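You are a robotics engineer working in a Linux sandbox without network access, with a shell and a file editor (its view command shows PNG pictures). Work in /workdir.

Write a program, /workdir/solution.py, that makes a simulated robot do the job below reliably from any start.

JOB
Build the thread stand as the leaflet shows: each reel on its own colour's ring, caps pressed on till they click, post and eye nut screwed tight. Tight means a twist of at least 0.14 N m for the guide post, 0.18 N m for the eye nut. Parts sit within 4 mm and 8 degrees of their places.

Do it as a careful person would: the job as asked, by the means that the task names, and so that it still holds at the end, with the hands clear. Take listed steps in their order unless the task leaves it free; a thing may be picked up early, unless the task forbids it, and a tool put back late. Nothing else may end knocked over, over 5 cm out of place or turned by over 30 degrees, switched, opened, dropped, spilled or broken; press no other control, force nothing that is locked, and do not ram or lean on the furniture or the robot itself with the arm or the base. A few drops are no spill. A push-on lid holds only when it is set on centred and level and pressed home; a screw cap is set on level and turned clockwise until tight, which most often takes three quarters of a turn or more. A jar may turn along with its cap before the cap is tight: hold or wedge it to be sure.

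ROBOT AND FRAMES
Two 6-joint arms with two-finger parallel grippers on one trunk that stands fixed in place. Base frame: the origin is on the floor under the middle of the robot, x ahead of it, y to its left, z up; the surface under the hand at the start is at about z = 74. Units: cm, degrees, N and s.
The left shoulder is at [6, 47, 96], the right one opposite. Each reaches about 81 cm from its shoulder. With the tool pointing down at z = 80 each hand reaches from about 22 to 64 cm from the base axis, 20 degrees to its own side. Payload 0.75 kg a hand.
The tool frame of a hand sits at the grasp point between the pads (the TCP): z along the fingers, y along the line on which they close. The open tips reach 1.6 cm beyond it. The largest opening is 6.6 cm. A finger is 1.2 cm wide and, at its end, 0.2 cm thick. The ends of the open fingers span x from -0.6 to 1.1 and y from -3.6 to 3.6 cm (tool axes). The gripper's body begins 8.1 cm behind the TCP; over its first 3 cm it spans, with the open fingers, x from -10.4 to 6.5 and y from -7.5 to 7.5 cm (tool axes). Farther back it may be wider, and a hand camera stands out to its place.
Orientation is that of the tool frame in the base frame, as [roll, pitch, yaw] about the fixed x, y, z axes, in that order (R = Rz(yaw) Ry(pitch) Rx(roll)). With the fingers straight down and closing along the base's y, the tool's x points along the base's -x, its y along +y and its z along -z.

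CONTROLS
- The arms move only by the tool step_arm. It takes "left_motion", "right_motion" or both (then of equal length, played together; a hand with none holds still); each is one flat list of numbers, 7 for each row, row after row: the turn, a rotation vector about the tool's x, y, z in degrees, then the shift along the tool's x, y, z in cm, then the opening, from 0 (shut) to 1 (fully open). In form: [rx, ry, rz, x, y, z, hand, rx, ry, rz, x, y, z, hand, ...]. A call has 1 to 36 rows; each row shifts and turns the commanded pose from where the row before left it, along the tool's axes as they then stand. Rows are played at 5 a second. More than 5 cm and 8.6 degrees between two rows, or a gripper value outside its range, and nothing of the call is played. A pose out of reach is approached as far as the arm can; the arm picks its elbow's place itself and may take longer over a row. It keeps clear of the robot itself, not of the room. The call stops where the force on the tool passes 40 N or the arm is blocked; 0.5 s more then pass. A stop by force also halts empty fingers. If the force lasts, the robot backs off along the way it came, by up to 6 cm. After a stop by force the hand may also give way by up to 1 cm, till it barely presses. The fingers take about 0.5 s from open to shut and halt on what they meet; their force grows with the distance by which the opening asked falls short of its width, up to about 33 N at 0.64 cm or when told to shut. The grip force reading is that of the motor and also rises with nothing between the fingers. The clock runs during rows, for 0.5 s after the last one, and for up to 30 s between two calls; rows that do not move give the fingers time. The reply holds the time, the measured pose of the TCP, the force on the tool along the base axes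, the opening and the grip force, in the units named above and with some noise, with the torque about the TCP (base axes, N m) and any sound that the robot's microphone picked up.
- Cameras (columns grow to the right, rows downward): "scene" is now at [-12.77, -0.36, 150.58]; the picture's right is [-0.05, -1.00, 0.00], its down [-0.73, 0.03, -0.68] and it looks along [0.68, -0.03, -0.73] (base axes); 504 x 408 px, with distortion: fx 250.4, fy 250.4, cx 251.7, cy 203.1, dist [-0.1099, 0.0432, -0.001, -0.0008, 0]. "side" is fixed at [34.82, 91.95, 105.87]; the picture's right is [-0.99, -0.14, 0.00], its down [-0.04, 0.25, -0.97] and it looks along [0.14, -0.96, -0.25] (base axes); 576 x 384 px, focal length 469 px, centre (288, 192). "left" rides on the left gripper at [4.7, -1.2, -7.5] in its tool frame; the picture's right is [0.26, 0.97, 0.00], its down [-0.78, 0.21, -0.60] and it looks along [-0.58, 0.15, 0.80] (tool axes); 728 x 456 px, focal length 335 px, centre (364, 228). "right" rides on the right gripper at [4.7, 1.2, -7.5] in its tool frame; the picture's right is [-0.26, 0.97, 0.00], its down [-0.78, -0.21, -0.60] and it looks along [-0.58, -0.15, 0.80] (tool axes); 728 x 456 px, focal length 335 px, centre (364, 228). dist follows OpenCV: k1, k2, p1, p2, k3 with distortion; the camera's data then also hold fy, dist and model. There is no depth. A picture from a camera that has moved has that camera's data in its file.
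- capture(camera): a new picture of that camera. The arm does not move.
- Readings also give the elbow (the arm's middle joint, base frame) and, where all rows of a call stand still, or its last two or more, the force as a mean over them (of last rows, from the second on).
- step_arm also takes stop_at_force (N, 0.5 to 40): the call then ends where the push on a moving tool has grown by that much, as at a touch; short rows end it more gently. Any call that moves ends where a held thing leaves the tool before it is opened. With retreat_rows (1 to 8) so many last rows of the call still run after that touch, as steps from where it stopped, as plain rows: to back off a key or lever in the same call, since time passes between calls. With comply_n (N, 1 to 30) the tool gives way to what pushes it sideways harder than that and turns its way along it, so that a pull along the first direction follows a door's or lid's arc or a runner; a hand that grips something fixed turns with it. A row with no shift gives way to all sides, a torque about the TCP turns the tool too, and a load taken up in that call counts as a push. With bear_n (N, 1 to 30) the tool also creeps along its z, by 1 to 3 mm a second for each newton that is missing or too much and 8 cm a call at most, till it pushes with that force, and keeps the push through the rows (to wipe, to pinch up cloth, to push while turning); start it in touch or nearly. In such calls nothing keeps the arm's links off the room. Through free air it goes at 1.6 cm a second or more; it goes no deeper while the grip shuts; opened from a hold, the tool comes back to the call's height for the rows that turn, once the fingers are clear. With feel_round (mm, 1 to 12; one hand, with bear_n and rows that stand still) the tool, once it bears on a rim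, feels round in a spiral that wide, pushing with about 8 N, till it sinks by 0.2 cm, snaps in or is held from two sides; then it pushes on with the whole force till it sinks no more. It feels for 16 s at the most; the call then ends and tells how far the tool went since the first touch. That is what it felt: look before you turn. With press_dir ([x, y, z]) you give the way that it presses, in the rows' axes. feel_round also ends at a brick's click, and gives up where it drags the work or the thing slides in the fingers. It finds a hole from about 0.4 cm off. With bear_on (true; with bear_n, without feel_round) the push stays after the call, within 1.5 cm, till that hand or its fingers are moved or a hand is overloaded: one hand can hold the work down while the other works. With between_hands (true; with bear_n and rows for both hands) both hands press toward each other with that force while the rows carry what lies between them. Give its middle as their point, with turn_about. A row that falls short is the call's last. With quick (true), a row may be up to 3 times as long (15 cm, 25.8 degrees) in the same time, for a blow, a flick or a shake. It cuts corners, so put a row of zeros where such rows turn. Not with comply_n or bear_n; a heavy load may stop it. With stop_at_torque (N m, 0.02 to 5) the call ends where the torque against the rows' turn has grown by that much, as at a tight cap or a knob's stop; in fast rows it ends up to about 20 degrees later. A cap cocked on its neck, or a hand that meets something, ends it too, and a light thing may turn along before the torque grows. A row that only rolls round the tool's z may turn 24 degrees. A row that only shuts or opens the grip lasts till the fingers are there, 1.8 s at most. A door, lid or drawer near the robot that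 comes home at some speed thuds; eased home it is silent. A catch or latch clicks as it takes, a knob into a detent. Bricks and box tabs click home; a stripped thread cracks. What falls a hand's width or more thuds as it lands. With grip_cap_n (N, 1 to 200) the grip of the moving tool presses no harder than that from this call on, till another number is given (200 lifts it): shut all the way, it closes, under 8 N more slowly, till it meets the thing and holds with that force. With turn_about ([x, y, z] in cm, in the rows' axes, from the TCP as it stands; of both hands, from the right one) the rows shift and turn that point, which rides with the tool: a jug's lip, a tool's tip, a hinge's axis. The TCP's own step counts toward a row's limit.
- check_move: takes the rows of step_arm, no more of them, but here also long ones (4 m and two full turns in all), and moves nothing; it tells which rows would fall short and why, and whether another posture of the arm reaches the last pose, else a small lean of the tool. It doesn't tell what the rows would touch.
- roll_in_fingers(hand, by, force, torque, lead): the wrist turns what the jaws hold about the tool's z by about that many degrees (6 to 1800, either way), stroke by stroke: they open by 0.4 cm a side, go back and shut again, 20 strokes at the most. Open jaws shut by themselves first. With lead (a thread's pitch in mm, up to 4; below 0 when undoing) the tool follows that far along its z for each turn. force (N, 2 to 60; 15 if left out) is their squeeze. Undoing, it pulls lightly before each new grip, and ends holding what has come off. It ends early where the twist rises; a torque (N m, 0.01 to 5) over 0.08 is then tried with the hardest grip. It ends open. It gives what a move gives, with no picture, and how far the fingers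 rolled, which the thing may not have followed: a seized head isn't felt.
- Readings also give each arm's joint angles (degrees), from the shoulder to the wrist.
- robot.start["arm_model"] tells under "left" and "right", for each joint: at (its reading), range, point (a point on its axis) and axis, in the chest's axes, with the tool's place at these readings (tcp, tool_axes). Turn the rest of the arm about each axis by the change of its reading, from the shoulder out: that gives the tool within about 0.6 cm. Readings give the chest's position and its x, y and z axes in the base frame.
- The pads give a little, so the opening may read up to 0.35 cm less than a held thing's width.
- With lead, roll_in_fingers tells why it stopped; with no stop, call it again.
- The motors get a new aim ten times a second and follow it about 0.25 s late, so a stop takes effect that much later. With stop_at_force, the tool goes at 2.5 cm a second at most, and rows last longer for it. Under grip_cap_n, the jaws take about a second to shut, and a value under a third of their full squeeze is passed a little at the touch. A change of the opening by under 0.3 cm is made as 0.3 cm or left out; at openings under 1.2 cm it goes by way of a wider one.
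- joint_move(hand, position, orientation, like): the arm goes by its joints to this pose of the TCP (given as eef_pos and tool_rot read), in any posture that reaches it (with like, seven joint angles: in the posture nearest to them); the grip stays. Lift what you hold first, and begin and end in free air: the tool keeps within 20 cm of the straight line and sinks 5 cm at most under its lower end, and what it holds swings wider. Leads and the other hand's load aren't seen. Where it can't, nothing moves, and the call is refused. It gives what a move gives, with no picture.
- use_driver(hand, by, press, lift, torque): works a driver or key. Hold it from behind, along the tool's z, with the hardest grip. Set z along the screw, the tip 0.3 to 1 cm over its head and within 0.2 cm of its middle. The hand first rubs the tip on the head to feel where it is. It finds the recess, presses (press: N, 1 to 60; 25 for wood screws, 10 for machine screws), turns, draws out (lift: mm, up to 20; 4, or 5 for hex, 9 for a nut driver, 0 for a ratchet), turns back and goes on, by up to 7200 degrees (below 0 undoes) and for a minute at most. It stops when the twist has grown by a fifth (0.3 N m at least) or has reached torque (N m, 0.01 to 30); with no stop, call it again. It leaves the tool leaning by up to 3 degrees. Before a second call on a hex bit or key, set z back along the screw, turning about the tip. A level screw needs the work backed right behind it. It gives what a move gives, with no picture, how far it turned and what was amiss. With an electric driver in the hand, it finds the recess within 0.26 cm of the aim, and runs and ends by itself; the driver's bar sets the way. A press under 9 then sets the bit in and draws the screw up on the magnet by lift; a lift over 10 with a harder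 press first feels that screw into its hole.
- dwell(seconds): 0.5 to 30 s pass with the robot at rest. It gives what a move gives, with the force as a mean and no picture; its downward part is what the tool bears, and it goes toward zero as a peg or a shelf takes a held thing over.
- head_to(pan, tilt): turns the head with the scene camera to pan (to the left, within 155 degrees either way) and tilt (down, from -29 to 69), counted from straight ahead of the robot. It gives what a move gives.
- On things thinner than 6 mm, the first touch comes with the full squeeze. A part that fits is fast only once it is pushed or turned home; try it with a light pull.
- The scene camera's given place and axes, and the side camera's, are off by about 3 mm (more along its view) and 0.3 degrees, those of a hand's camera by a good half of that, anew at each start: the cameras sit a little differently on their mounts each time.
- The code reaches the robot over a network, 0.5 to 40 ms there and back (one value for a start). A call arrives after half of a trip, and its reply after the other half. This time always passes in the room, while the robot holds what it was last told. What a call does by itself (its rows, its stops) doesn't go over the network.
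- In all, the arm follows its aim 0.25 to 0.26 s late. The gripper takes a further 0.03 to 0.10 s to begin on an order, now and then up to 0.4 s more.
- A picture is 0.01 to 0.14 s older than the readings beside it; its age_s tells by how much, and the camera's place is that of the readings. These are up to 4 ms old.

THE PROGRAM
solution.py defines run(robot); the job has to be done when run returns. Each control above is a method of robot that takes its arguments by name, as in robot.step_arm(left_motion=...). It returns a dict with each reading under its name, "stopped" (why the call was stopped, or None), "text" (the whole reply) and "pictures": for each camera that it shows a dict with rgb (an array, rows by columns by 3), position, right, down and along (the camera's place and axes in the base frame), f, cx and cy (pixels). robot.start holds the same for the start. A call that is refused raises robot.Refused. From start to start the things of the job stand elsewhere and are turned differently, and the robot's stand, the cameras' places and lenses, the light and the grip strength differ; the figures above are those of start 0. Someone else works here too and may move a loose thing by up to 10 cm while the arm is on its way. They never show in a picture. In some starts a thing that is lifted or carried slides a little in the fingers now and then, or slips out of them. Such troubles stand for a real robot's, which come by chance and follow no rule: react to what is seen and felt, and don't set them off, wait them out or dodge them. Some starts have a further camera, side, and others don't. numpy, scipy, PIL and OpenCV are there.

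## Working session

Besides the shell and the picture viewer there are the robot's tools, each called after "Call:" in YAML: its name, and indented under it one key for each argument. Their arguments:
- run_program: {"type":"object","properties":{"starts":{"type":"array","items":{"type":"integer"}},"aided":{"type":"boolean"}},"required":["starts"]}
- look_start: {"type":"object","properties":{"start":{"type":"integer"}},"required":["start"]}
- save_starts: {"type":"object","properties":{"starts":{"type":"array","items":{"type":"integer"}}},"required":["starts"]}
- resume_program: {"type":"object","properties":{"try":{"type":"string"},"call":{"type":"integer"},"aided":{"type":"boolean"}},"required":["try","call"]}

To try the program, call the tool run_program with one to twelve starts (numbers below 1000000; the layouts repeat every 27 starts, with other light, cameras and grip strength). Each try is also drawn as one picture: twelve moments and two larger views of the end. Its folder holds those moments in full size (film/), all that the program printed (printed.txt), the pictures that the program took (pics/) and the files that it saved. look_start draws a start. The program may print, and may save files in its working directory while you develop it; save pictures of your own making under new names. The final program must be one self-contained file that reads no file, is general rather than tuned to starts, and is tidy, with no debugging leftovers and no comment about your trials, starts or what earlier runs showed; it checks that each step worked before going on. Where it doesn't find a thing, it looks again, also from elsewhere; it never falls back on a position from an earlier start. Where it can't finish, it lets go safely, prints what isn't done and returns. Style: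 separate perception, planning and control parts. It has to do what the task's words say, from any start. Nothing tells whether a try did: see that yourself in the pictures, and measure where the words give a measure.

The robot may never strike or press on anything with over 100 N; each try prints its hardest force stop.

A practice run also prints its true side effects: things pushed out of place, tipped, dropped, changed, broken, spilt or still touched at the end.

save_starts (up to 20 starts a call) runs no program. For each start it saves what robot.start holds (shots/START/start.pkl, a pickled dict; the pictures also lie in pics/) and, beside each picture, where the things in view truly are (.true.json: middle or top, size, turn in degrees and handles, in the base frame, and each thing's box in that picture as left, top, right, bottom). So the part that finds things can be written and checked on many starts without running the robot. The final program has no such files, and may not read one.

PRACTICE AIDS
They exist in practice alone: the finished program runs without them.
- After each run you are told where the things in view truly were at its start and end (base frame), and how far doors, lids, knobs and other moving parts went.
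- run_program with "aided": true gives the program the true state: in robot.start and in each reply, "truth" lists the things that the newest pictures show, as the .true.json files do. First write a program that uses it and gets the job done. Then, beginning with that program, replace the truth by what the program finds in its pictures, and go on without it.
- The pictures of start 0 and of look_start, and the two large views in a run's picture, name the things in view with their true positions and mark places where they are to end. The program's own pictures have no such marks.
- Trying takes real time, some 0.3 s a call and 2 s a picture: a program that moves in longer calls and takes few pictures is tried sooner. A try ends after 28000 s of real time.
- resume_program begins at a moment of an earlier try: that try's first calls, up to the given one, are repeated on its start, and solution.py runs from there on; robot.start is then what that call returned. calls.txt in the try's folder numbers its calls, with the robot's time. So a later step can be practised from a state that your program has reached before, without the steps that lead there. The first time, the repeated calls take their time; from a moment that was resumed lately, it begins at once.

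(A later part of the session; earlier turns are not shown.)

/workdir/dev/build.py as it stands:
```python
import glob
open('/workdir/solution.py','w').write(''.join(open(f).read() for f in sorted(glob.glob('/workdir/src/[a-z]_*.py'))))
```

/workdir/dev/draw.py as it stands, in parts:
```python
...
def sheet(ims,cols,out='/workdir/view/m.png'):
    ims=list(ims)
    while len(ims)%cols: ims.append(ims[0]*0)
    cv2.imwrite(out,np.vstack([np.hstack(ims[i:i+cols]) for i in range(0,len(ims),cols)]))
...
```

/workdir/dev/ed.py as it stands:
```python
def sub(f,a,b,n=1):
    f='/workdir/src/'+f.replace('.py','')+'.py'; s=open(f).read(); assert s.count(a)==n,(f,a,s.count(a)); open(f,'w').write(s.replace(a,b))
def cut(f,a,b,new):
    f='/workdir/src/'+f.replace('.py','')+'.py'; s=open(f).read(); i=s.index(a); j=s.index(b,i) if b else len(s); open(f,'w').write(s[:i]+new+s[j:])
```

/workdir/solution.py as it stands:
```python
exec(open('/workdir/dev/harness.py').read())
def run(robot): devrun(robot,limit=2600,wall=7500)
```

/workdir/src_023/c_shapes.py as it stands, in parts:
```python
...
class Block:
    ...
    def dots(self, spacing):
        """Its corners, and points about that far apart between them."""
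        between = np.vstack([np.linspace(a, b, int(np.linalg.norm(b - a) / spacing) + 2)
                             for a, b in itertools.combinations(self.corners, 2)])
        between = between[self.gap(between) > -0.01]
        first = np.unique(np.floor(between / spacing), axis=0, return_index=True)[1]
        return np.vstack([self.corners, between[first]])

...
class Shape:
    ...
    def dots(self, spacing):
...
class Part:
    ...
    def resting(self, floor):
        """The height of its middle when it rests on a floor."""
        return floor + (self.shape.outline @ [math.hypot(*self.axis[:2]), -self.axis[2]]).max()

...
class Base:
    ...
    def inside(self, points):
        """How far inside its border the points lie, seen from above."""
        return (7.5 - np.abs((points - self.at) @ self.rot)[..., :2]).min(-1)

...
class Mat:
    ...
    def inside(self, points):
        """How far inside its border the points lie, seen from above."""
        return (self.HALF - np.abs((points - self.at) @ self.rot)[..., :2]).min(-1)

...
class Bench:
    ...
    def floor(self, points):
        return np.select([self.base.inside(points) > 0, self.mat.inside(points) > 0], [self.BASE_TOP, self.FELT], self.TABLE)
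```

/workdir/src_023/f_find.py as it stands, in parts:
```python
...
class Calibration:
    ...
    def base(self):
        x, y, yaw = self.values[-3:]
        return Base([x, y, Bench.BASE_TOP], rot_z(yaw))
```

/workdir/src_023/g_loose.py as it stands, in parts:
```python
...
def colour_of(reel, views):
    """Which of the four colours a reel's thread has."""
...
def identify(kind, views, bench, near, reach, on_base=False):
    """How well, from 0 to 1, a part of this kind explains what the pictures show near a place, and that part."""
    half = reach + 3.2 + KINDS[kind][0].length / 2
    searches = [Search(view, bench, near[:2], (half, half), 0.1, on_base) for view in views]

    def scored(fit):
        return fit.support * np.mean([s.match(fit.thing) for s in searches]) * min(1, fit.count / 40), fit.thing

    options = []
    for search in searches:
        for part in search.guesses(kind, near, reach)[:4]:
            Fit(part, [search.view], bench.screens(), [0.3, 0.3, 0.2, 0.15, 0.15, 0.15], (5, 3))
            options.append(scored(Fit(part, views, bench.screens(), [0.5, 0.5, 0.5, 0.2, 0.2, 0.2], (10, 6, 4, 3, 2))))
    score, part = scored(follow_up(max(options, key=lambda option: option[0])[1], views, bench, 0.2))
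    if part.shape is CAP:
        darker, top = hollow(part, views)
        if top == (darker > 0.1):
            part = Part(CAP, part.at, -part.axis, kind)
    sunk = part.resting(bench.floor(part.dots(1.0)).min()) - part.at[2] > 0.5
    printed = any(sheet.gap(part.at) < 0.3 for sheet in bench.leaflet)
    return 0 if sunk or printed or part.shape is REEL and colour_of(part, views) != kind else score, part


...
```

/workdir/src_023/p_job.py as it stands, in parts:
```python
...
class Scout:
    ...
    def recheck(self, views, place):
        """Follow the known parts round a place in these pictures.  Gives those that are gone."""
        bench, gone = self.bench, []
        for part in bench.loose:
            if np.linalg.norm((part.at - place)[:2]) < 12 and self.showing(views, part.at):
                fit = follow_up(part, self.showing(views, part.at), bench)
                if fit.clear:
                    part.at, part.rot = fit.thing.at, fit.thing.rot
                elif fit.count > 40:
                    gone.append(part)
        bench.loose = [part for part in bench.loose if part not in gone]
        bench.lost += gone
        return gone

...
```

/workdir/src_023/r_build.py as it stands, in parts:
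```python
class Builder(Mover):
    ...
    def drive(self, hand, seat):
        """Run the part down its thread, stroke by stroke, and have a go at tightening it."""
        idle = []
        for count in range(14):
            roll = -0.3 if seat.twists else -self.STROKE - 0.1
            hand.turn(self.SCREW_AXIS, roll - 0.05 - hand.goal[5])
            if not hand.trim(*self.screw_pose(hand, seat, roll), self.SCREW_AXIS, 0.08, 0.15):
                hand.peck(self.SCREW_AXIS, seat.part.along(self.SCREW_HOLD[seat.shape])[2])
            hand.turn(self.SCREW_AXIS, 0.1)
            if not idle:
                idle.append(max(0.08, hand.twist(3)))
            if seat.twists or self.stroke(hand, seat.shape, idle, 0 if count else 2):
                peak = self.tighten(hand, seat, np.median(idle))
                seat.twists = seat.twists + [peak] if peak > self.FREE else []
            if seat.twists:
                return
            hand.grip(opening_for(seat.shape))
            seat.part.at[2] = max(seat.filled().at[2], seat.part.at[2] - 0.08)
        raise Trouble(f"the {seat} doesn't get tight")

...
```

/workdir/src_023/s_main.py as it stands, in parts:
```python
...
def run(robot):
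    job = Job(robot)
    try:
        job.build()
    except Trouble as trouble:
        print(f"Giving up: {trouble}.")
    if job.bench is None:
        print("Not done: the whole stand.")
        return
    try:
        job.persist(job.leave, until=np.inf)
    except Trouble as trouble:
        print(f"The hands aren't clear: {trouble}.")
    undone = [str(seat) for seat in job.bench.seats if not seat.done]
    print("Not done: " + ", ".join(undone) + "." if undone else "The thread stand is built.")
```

```bash
cd /workdir; cat src/h_plan.py src/i_grasp.py
```

```text
# =============================================================================
# Planning
# =============================================================================

class Room:
    """The height of what stands on the table, for telling where a hand is free."""

    CELL = 0.2
    CORNER = np.array([0.0, -80.0])
    SIZE = (500, 800)

    def __init__(self, solids):
        self.height = np.full(self.SIZE, Bench.TABLE, np.float32)
        self.widened = {}
        for solid in solids:
            if isinstance(solid, Part):
                dots = solid.dots(0.12)
                np.maximum.at(self.height, self.cells(dots), dots[:, 2])
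                continue
            rows, columns = self.cells(solid.corners)
            span = np.s_[rows.min():rows.max() + 1, columns.min():columns.max() + 1]
            xy = self.CORNER + (np.moveaxis(np.mgrid[span], 0, -1) + 0.5) * self.CELL
            roofs = solid.planes[solid.planes[:, 2] > 0.01]
            top = (-(xy @ roofs[:, :2].T + roofs[:, 3]) / roofs[:, 2]).min(-1)
            under = solid.gap(np.dstack([xy, top])) < 0.01
            self.height[span] = np.maximum(self.height[span], top * under)

    def cells(self, points):
        cell = ((points[..., :2] - self.CORNER) / self.CELL).astype(np.int32)
        return np.clip(cell[..., 0], 0, self.SIZE[0] - 1), np.clip(cell[..., 1], 0, self.SIZE[1] - 1)

    def above(self, points, margin):
        """How high the points are above all that is within `margin` sideways."""
        size = 2 * round(margin / self.CELL) + 1
        if size not in self.widened:
            self.widened[size] = cv2.dilate(self.height, cv2.getStructuringElement(cv2.MORPH_ELLIPSE, (size, size)))
        return points[..., 2] - self.widened[size][self.cells(points)]

    def clearance(self, chain, q, opening, margin, held=None):
        """How far the hand could sink from each of these joint vectors."""
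        p, R = chain.pose(q)
        blades, rest = Gripper.dots(round(opening, 1))
        if held is not None:
            blades = np.vstack([blades, held.dots(0.6)])
        elbow, wrist, _, _ = chain.ideal_links(q + chain.error[:6])
        forearm = wrist[:, None] + np.linspace(0, 0.7, 8)[:, None] * (elbow - wrist)[:, None]
        return np.min([self.above(p[:, None] + blades @ inverse(R), margin).min(1),
                       self.above(p[:, None] + rest @ inverse(R), margin + 0.8).min(1) - 0.4,
                       self.above(forearm, 5).min(1) - 5], 0)

    def is_walled(self, chain, q, margin):
        """Does the hand come that near something which is too high to pass over?"""
        p, R = chain.pose(q)
        corners = np.vstack([block.corners for block in Gripper.BODY])
        return self.above(p[:, None] + corners @ inverse(R), margin + 1).min(1) < -40


def rising(chain, q, height, step=2.0):
    """Joint vectors that take the tool straight up from q, as far as it gets; at the
    end of its reach it leans to get higher."""
    p, R = chain.pose(q)
    rises = np.linspace(0, height, int(height / step) + 2)
    leans = np.radians(sorted(np.arange(-30, 40, 1.5), key=abs))
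    turns = exp_rot(leans[:, None] * unit(np.cross(p - chain.shoulder, UP))) @ R
    paths = chain.solve(p + rises[:, None, None] * UP, turns)
    good = chain.slack(paths) > min(0.02, chain.slack(q) - 0.001)
    return paths[np.arange(len(rises)), good.argmax(1)][np.logical_and.accumulate(good.any(1))]


def turning(R, point, at, angle, sink=0.0, step=7.6):
    """Tool poses, `step` degrees apart, that turn from R clockwise about the upright through
    `at`, with a point of the tool staying on it and sinking by `sink`."""
    share = np.linspace(0, 1, int(abs(angle) / np.radians(step)) + 2)[1:]
    R = rot_z(-angle * share) @ R
    return at - sink * share[:, None] * UP - R @ point, R


def between(chain, q0, q1):
    """Joint vectors from q0 to q1, closer together at both ends."""
    p, R = chain.ideal_pose(np.linspace(q0, q1, 9))
    steps = np.maximum(np.linalg.norm(np.diff(p, axis=0), axis=1) / 3.6,
                       np.linalg.norm(log_rot(inverse(R[:-1]) @ R[1:]), axis=1) / np.radians(7))
    t = np.linspace(0, 1, int(max(8 * steps.max(), np.abs(q1 - q0).max() / np.radians(8))) + 4)
    return q0 + (t - 0.08 * np.sin(2 * np.pi * t))[:, None] * (q1 - q0)


def route(chain, room, q0, q1, opening, held, margin):
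    """The lowest way up from q0, across, and down to q1, as three legs; None if there is none."""
    def free(path):
        fine = np.vstack([path, (path[1:] + path[:-1]) / 2])
        return room.clearance(chain, fine, opening, margin, held).min() > margin

    rises = (0, 1.5, 3, 5, 7, 10, 13, 17, 22)
    ups = [[leg for leg in (rising(chain, q, h) for h in rises) if free(leg[-1:])] for q in (q0, q1)]
    for up, down in sorted(itertools.product(*ups), key=lambda legs: sum(chain.pose(leg[-1])[0][2] for leg in legs)):
        across = between(chain, up[-1], down[-1])
        if free(across):
            return up, across, down[::-1]
    return None


SIGHT = np.array([-0.34, 0.0, 0.94])    # the way from a hand's camera through the gap between its fingers


def viewpoints(chain, room, point, distances, margin, leans=(-30, -15, 0, 15, 30, 42)):
    """Joint vectors from which the hand's camera has the point in plain sight."""
    heading, lean, distance = grid(np.radians(np.arange(0, 360, 15)), np.radians(leans), distances)
    R = tool_rot(heading, lean)
    sight = unit(SIGHT - [0, chain.eye_at[1] / 9, 0])
    eye = point - distance[:, None] * (R @ sight)
    p = eye - R @ chain.eye_at
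    q = chain.solve(p, R)
    good = chain.slack(q) > 0.05
    good[good] = room.clearance(chain, q[good], Gripper.WIDEST, margin) > margin
    return q[good]


def effort(q0, q1):
    return np.abs((q1 - q0) * [2.5, 2, 1.5, 1, 1, 0.8]).max(-1) + 0.2 * np.abs(q1 - q0).sum(-1)


def unlike(choices, first, count):
    """So many of the joint vectors as differ most, in an order that is quick to go through."""
    chosen = [first]
    for _ in range(count):
        apart = np.linalg.norm((choices[:, None] - np.array(chosen)) * [2, 2, 2, 1, 1.5, 0.8], axis=-1).min(1)
        chosen.append(choices[apart.argmax()])
    tour = [chosen.pop(0)]
    while chosen:
        tour.append(chosen.pop(int(effort(tour[-1], np.array(chosen)).argmin())))
    return tour[1:]


# For each shape: the stretch of its length that gives the pads a hold, and where to aim them.
BANDS = {SPINDLE: ((1.6, 6.6), (3.3, 4.3, 5.4)), REEL: ((0.8, 5.0), (1.6, 2.9, 4.2)),
         CAP: ((0.06, 1.05), np.linspace(0.05, 1.05, 7)), DISC: ((0.12, 0.75), (0.45, 0.6, 0.75, 0.9)),
         NUT: ((0.08, 1.18), (0.55, 0.75, 0.95, 1.15)), POST: ((10.7, 13.4), (11.5, 12.3))}
SPINS = rot_z(np.radians(np.arange(0, 360, 10)))
ELBOW_ROOM = 1.5    # how much wider than a part the fingers open round it


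def opening_for(shape):
    return 2 * shape.radius + ELBOW_ROOM


class Holds:
    """Ways to hold a shape, each as the part's middle and axes in the tool frame.  The
    part's axis always lies midway between the fingers, at some pitch to them."""

    def __init__(self, parts):
        self.parts = parts
        self.at, self.rot = np.array([p.at for p in parts]), np.array([p.rot for p in parts])
        self.pitch = np.arccos(np.clip(-self.rot[:, 2, 2], -1, 1))
        shape = parts[0].shape
        band, step = np.linspace(*BANDS[shape][0], 40, retstep=True)
        points = self.at[:, None] + (band - shape.length / 2)[:, None] * self.rot[:, None, :, 2]
        cover = np.clip(Gripper.on_pad(points), 0, 0.45).sum(1) * step
        self.cost = 1.5 * np.square(np.maximum(1 - cover / 0.33, 0))

    @classmethod
    @functools.cache
    def all(cls, shape):
        parts = []
        for pitch, height, deep in zip(*grid(np.radians(np.arange(-180, 180, 6)), BANDS[shape][1], (0.4, 0.75))):
            axis = np.array([-math.sin(pitch), 0, -math.cos(pitch)])
            part = Part(shape, Gripper.PAD - deep * UP - (height - shape.length / 2) * axis, axis)
            if (deep < 0.5 or abs(axis[0]) > 0.5) and min(b.gap(part.dots(1.0)).min() for b in Gripper.BODY) > 1:
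                parts.append(part)
        return cls([part for part, cost in zip(parts, cls(parts).cost) if cost < 0.9])


def stances(chain, room, part, holds, rise=4.0, push=0.0, spins=len(SPINS)):
    """For each hold, the cost of the best way to have the hand on the part where it is, to
    push it down and to rise from there, and the joints for it.  Only so many `spins` of the
    hand about the part's axis are checked against the room."""
    R = part.rot @ SPINS @ inverse(holds.rot)[:, None]
    p = part.at - np.einsum("nsij,nj->nsi", R, holds.at)
    cost, q = np.full(R.shape[:2], np.inf), np.zeros((*R.shape[:2], 6))
    good = (R[..., 2, 2] < -0.5) & (np.abs(R[..., 2, 1]) < 0.58)
    q[good] = chain.solve(p[good], R[good])
    slack = np.minimum(chain.slack(q[good]), chain.slack(chain.solve(p[good] + rise * UP, R[good])))
    askew = (R[good][..., 2] * level(q[good][:, 0] + np.pi / 2)).sum(1)     # a push then twists the soft forearm
    cost[good] = (np.where(slack > 0.04, np.maximum(0.6 - 3 * slack, 0), np.inf) + 3 * R[good][:, 2, 1] ** 2
                  + 0.5 * (1 + R[good][:, 2, 2]) + 0.05 * np.square(q[good][:, [3, 5]]).sum(1)
                  + np.square(np.maximum(chain.stretch(q[good]) - 57, 0) / 3) + np.square(askew * push / 10))
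    good = np.isfinite(cost) & (cost <= np.sort(cost, 1)[:, spins - 1:spins])
    cost[~good] = np.inf
    if good.any():
        tight, wide = (room.clearance(chain, q[good], opening_for(part.shape), margin) for margin in (0.2, 0.8))
        walled = room.is_walled(chain, q[good], 4)
        cramped = 1.2 * np.square(np.maximum(1 - tight / 0.4, 0)) + 0.6 * (wide < 0) + 4 * (tight < 0.05)
        cost[good] += np.where((tight > -0.3) & ~walled, cramped, np.inf)
    best = cost.argmin(1)
    return cost[np.arange(len(best)), best], q[np.arange(len(best)), best]


def seat_stances(chain, room, seat, holds):
    """As `stances`, for a seat; also gives which way up the part goes, as 1 or -1."""
    options = []
    for sign in (1, -1)[:1 + (seat.shape is REEL)]:
        part = seat.filled()
        part.rot = frame_about(sign * UP)
        cost, q = stances(chain, room, part, holds, seat.depth + 2.5, seat.push)
        pitch = holds.pitch if sign > 0 else np.pi - holds.pitch
        if seat.shape in (POST, NUT):
            cost = cost + np.where(pitch < 0.06, 0, 0.8) + (6 if seat.shape is POST else 20) * pitch ** 2
        elif seat.shape is CAP:
            cost = cost + np.where(pitch < 0.62, 4 * pitch ** 2, np.inf)
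        else:
            cost = cost + (0.3 if seat.shape is REEL else 1.5) * pitch ** 2
        if seat.shape is SPINDLE:
            cost = cost + 0.15 * np.linalg.norm(holds.at - SPINDLE.length / 2 * holds.rot[..., 2] - Gripper.PAD, axis=1)
        options.append((cost, q, np.full(len(cost), sign)))
    best = np.argmin([cost for cost, _, _ in options], 0)
    return [np.array(values)[best, np.arange(len(best))] for values in zip(*options)]


def rest_spots(bench, room, chains, avoid=None):
    """Free places on the mat, or else beside it: two that suit each arm and two that both can share."""
    x, y = grid(np.arange(-11.5, 12), np.arange(-46.5, 47))
    spots = bench.mat.at + np.c_[x, y, 0 * x] @ bench.mat.rot.T
    spots[:, 2] = bench.floor(spots)
    spots = spots[(room.above(spots, 4.4) > -0.3) & (np.abs(bench.mat.inside(spots)) > 3.4) & (np.abs(spots[:, 1]) < 48)]
    if avoid:
        spots = spots[avoid(spots) < -4.4]
    apart = np.array([np.linalg.norm((spots - chain.shoulder)[:, :2], axis=1) for chain in chains])
    awkward = 4.0 * (room.above(spots, 7) < -0.3) + 4.0 * (room.above(spots, 11) < -5) + 9.0 * (bench.mat.inside(spots) < 0)
    chosen = []
    for cost in (apart.max(0), *(np.abs(far - 47) for far in apart)):
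        for _ in range(2):
            free = np.all([np.linalg.norm(spots - spot, axis=1) > 6 for spot in chosen] + [np.isfinite(cost)], 0)
            if free.any():
                chosen.append(spots[free][(cost + awkward)[free].argmin()])
    return chosen


class Relay:
    """Plans how a part gets to its goal: at once, or by being set down and taken anew,
    by the same hand or the other.  With no seat, the goal is any free place to rest."""

    def __init__(self, chains, bench, part, seat=None, avoid=None):
        self.chains, self.seat, self.holds = chains, seat, Holds.all(part.shape)
        self.room = Room(bench.solids(part))
        self.spots = rest_spots(bench, self.room, chains, avoid)
        self.rests, self.onward = [], np.zeros(0)
        self.cost = np.tile(self.holds.cost, (len(chains), 1))
        for arm, axis in seat.holds if seat else ():
            self.cost[arm] += 0.5 * (self.holds.rot[..., 2] @ axis > 0.998)
        self.ahead = np.array([seat_stances(chain, self.room, seat, self.holds)[0] if seat
                               else np.full(len(self.holds.cost), np.inf) for chain in chains])

    def add_rests(self):
        """Work out, for each way to set the part down, what it costs from there on."""
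        shape = self.holds.parts[0].shape
        standing = {REEL: [UP, -UP], CAP: [UP, -UP], NUT: [UP], DISC: [UP]}.get(shape, [])
        lying = [] if shape is DISC else list(level(np.radians(np.arange(0, 360, 30))))
        for spot, axis in itertools.product(self.spots, standing + lying):
            self.rests.append(Part(shape, spot, axis))
            self.rests[-1].at[2] = self.rests[-1].resting(spot[2])
        costs = np.array([[stances(chain, self.room, rest, self.holds, spins=2)[0] for chain in self.chains]
                          for rest in self.rests])
        rolling = np.array([0.6 * (abs(rest.axis[2]) < 0.5) for rest in self.rests])
        direct = self.ahead
        for _ in range(3):
            taking = (costs + self.cost + self.ahead).min((1, 2)) + 1 if self.seat else 0
            self.onward = rolling + taking
            self.ahead = np.minimum(direct, (costs + self.onward[:, None, None]).min(0))

    def first(self, part, direct=False):
        """How to take the part: the cost of all that follows, which arm, the hold and the joints."""
        cost, q = map(np.array, zip(*[stances(chain, self.room, part, self.holds) for chain in self.chains]))
        if (cost + self.cost + self.ahead).min() > 2.5 and self.spots and not self.rests and not direct:
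            self.add_rests()
        total = cost + self.cost + self.ahead
        arm, hold = np.unravel_index(total.argmin(), total.shape)
        return total[arm, hold], arm, self.holds.parts[hold], q[arm, hold]

    def then(self, chain, held):
        """Where the held part goes next: the joints, and the rest or, for the seat, None."""
        holds = Holds([held])
        options = [(np.inf, None, None)]
        if self.seat:
            cost, q, _ = seat_stances(chain, self.room, self.seat, holds)
            options.append((cost[0], q[0], None))
        if min(option[0] for option in options) > 3 and self.spots and not self.rests:
            self.add_rests()
        for rest, onward in zip(self.rests, self.onward):
            if np.isfinite(onward):
                cost, q = stances(chain, self.room, rest, holds)
                options.append((cost[0] + onward, q[0], rest))
        cost, q, rest = min(options, key=lambda option: option[0])
        return (q, rest) if np.isfinite(cost) else self.anyhow(chain, held)

    def anyhow(self, chain, held):
        """The joints and the place for setting the part down as nearly at rest as its hold allows."""
        heading, lean, spot = grid(np.radians(np.arange(0, 360, 30)), np.radians(np.arange(-42, 55, 6)), range(len(self.spots)))
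        R = tool_rot(heading, lean)
        lowest = (held.dots(0.6) @ inverse(R))[..., 2].min(1)
        p = np.array(self.spots)[spot] - R @ held.at * [1, 1, 0] - lowest[:, None] * UP
        q = chain.solve(p, R)
        good = np.minimum(chain.slack(q), chain.slack(chain.solve(p + 4 * UP, R))) > 0.04
        good[good] = self.room.clearance(chain, q[good], opening_for(held.shape), 0.8) > 0
        if not good.any():
            raise Trouble(f"the {held.shape.name} can't be set down as it is held")
        askew = np.abs(np.arccos((R @ held.axis)[:, 2:]) - np.radians(STEADY[held.shape])).min(1)
        best = np.where(good, askew + 0.03 * np.abs(q[:, 3]), np.inf).argmin()
        return q[best], held.placed(p[best], R[best])


def sweep_of(base, stops):
    """A function that tells how far inside the base's track through these stops points lie."""
    legs = [np.linspace(a, b, 12) for a, b in zip([base.at, *stops], stops)]
    bases = [Base(at, base.rot) for at in np.vstack(legs)]
    return lambda points: np.max([b.inside(points) for b in bases], 0)


def is_handy(at, chains, slack=0.0):
    """With the base there, can the right hand stand upright over it and the left one reach its holes?"""
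    left, right = (np.linalg.norm((at - chain.shoulder)[:2]) for chain in chains)
    return right < 54 + slack and left < 66 + slack


def haul_plan(bench, chains):
    """Stops that take the base to a handy place, with few loose parts in the way."""
    base, best = bench.base, (np.inf, None)
    left, right = (chain.shoulder for chain in chains)
    fixed = np.vstack([s.dots(1.0) for s in bench.mat.solids()[1:] + [p for p in bench.loose if p.shape is POST]])
    others = [part.dots(1.0) for part in bench.loose if part.shape not in (POST, SPINDLE)]
    for x, y in zip(*grid(np.arange(33.0, 47), np.arange(-14.0, 3))):
        end = np.array([x, y, base.at[2]])
        reach = np.linalg.norm((end - right)[:2])
        if not is_handy(end, chains) or bench.mat.inside(end) < 6.3:
            continue
        for stops in ([end], [np.r_[x, base.at[1:]], end], [np.r_[base.at[0], end[1:]], end]):
            sweep = sweep_of(base, stops)
            cost = (0.25 * np.linalg.norm((end - left)[:2]) + 0.6 * max(0, reach - 52.5) + 0.2 * len(stops)
                    + 0.2 * max(0, 8 - bench.mat.inside(end))
                    + 3 * max(0, sweep(fixed).max() - min(-2.5, base.inside(fixed).max() - 0.01))
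                    + sum(sweep(dots).max() > -1.5 for dots in others))
            best = min(best, (cost, stops), key=lambda entry: entry[0])
    if best[1] is None:
        raise Trouble("the mat has no place for the base within the hands' reach")
    return best[1]


def in_the_way(bench, chains, stops):
    """The loose parts that the base would push on its way through these stops, or hem in
    at the last one once its reels are on; and a function that tells where they may not go."""
    sweep, end = sweep_of(bench.base, stops), Base(stops[-1], bench.base.rot)
    stand = end.solids() + [Part(REEL, end.hole(colour) + 4.3 * UP) for colour in Base.COLOURS]

    def is_hemmed_in(part):
        room, holds = Room(bench.solids(part, bench.base, *bench.mounted()) + stand), Holds.all(part.shape)
        return min((stances(chain, room, part, holds)[0] + holds.cost).min() for chain in chains) > 1.6

    parts = [part for part in bench.loose if part.shape not in (POST, SPINDLE)
             and (sweep(part.dots(1.0)).max() > -1.5 or end.inside(part.at) > -6 and is_hemmed_in(part))]
    return parts, lambda points: np.maximum(sweep(points), end.inside(points) + 2.5)


def tool_for(held, part, R):
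    """The tool pose, turned as little as can be from R, that has the held part where `part` is."""
    R = turn_onto(R @ held.axis, part.axis) @ R
    return part.at - R @ held.at, R


def standoff(chain, room, whole_room, q, opening, least, held=None):
    """The shift back from q to where the hand has its goal in view and a free straight way
    to it, or as nearly so as can be had."""
    p, R = chain.pose(q)
    up = unit(UP - R[2, 1] * R[:, 1])

    def fault(back):
        path = chain.solve(p + np.linspace(0.1, 1, 7)[:, None] * back, R)
        return (10 * max(0, 0.01 - chain.slack(path).min()) + max(0, -room.clearance(chain, path, opening, 0.2).min())
                + 0.3 * max(0, 0.5 - whole_room.clearance(chain, path[-1:], opening, 0.8, held)[0]))

    shares, distances = grid((0.75, 0.4, 0, 1), least + np.arange(0, 5, 1.5))
    return min(distances[:, None] * unit(up - shares[:, None] * (up + R[:, 2])), key=fault)
```

```bash
cd /workdir; python - <<'E'
exec(open('dev/ed.py').read())
sub('r_build',"seat.twists = seat.twists + [peak] if peak > self.FREE else []","seat.twists = seat.twists + [peak] if peak > 1.5 * self.FREE else []")
sub('c_shapes',"""        return np.select([self.base.inside(points) > 0, self.mat.inside(points) > 0], [self.BASE_TOP, self.FELT], self.TABLE)
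""","""        return np.select([self.base.inside(points) > 0, self.mat.inside(points) > 0], [self.BASE_TOP, self.FELT], self.TABLE)

    def is_sunk(self, part):
        \"\"\"Does a loose part seem to lie deeper than it can?\"\"\"
        return part.resting(self.floor(part.dots(1.0)).min()) - part.at[2] > 0.5
""")
sub('g_loose',"""    sunk = part.resting(bench.floor(part.dots(1.0)).min()) - part.at[2] > 0.5
    printed = any(sheet.gap(part.at) < 0.3 for sheet in bench.leaflet)
    return 0 if sunk or printed or part.shape is REEL and colour_of(part, views) != kind else score, part
""","""    printed = any(sheet.gap(part.at) < 0.3 for sheet in bench.leaflet)
    return 0 if bench.is_sunk(part) or printed or part.shape is REEL and colour_of(part, views) != kind else score, part
""")
sub('p_job',"""                if fit.clear:
                    part.at, part.rot = fit.thing.at, fit.thing.rot
                elif fit.count > 40:
""","""                if fit.clear and not bench.is_sunk(fit.thing):
                    part.at, part.rot = fit.thing.at, fit.thing.rot
                elif not fit.clear and fit.count > 40:
""")
sub('s_main',"""    print("Not done: " + ", ".join(undone) + "." if undone else "The thread stand is built.")
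""","""    twists = [f"the {seat} to {max(seat.twists):.2f} N m" for seat in job.bench.seats if seat.twists]
    if undone:
        print(f"Not done: {', '.join(undone)}.")
    else:
        print(f"The thread stand is built; screwed {' and '.join(twists)}.")
""")
E
python dev/lint.py; OMP_NUM_THREADS=1 python dev/mock.py "[0,17]" 1 2>&1 | tail -12; cp solution.py dev/stub.py; python dev/build.py; python -m py_compile solution.py && wc solution.py; grep -n "open(\|pickle\|truth" solution.py; rm -rf src_024; cp -r src src_024
```

```text
undefined set()
unused {'run'}
unknown attrs set()
lines 2560 long []
0 t871 cpu47 rss268 takes te2 gr2 sp4 bl1 si2 ca4 po1 ~p161 st10 di1 nu2 ~n162 []
17 t878 cpu47 rss274 takes si2 gr3 ca5 sp4 te1 bl1 po1 ~p162 st10 di1 nu1 ~n155 []
  2560  15450 126731 solution.py
```

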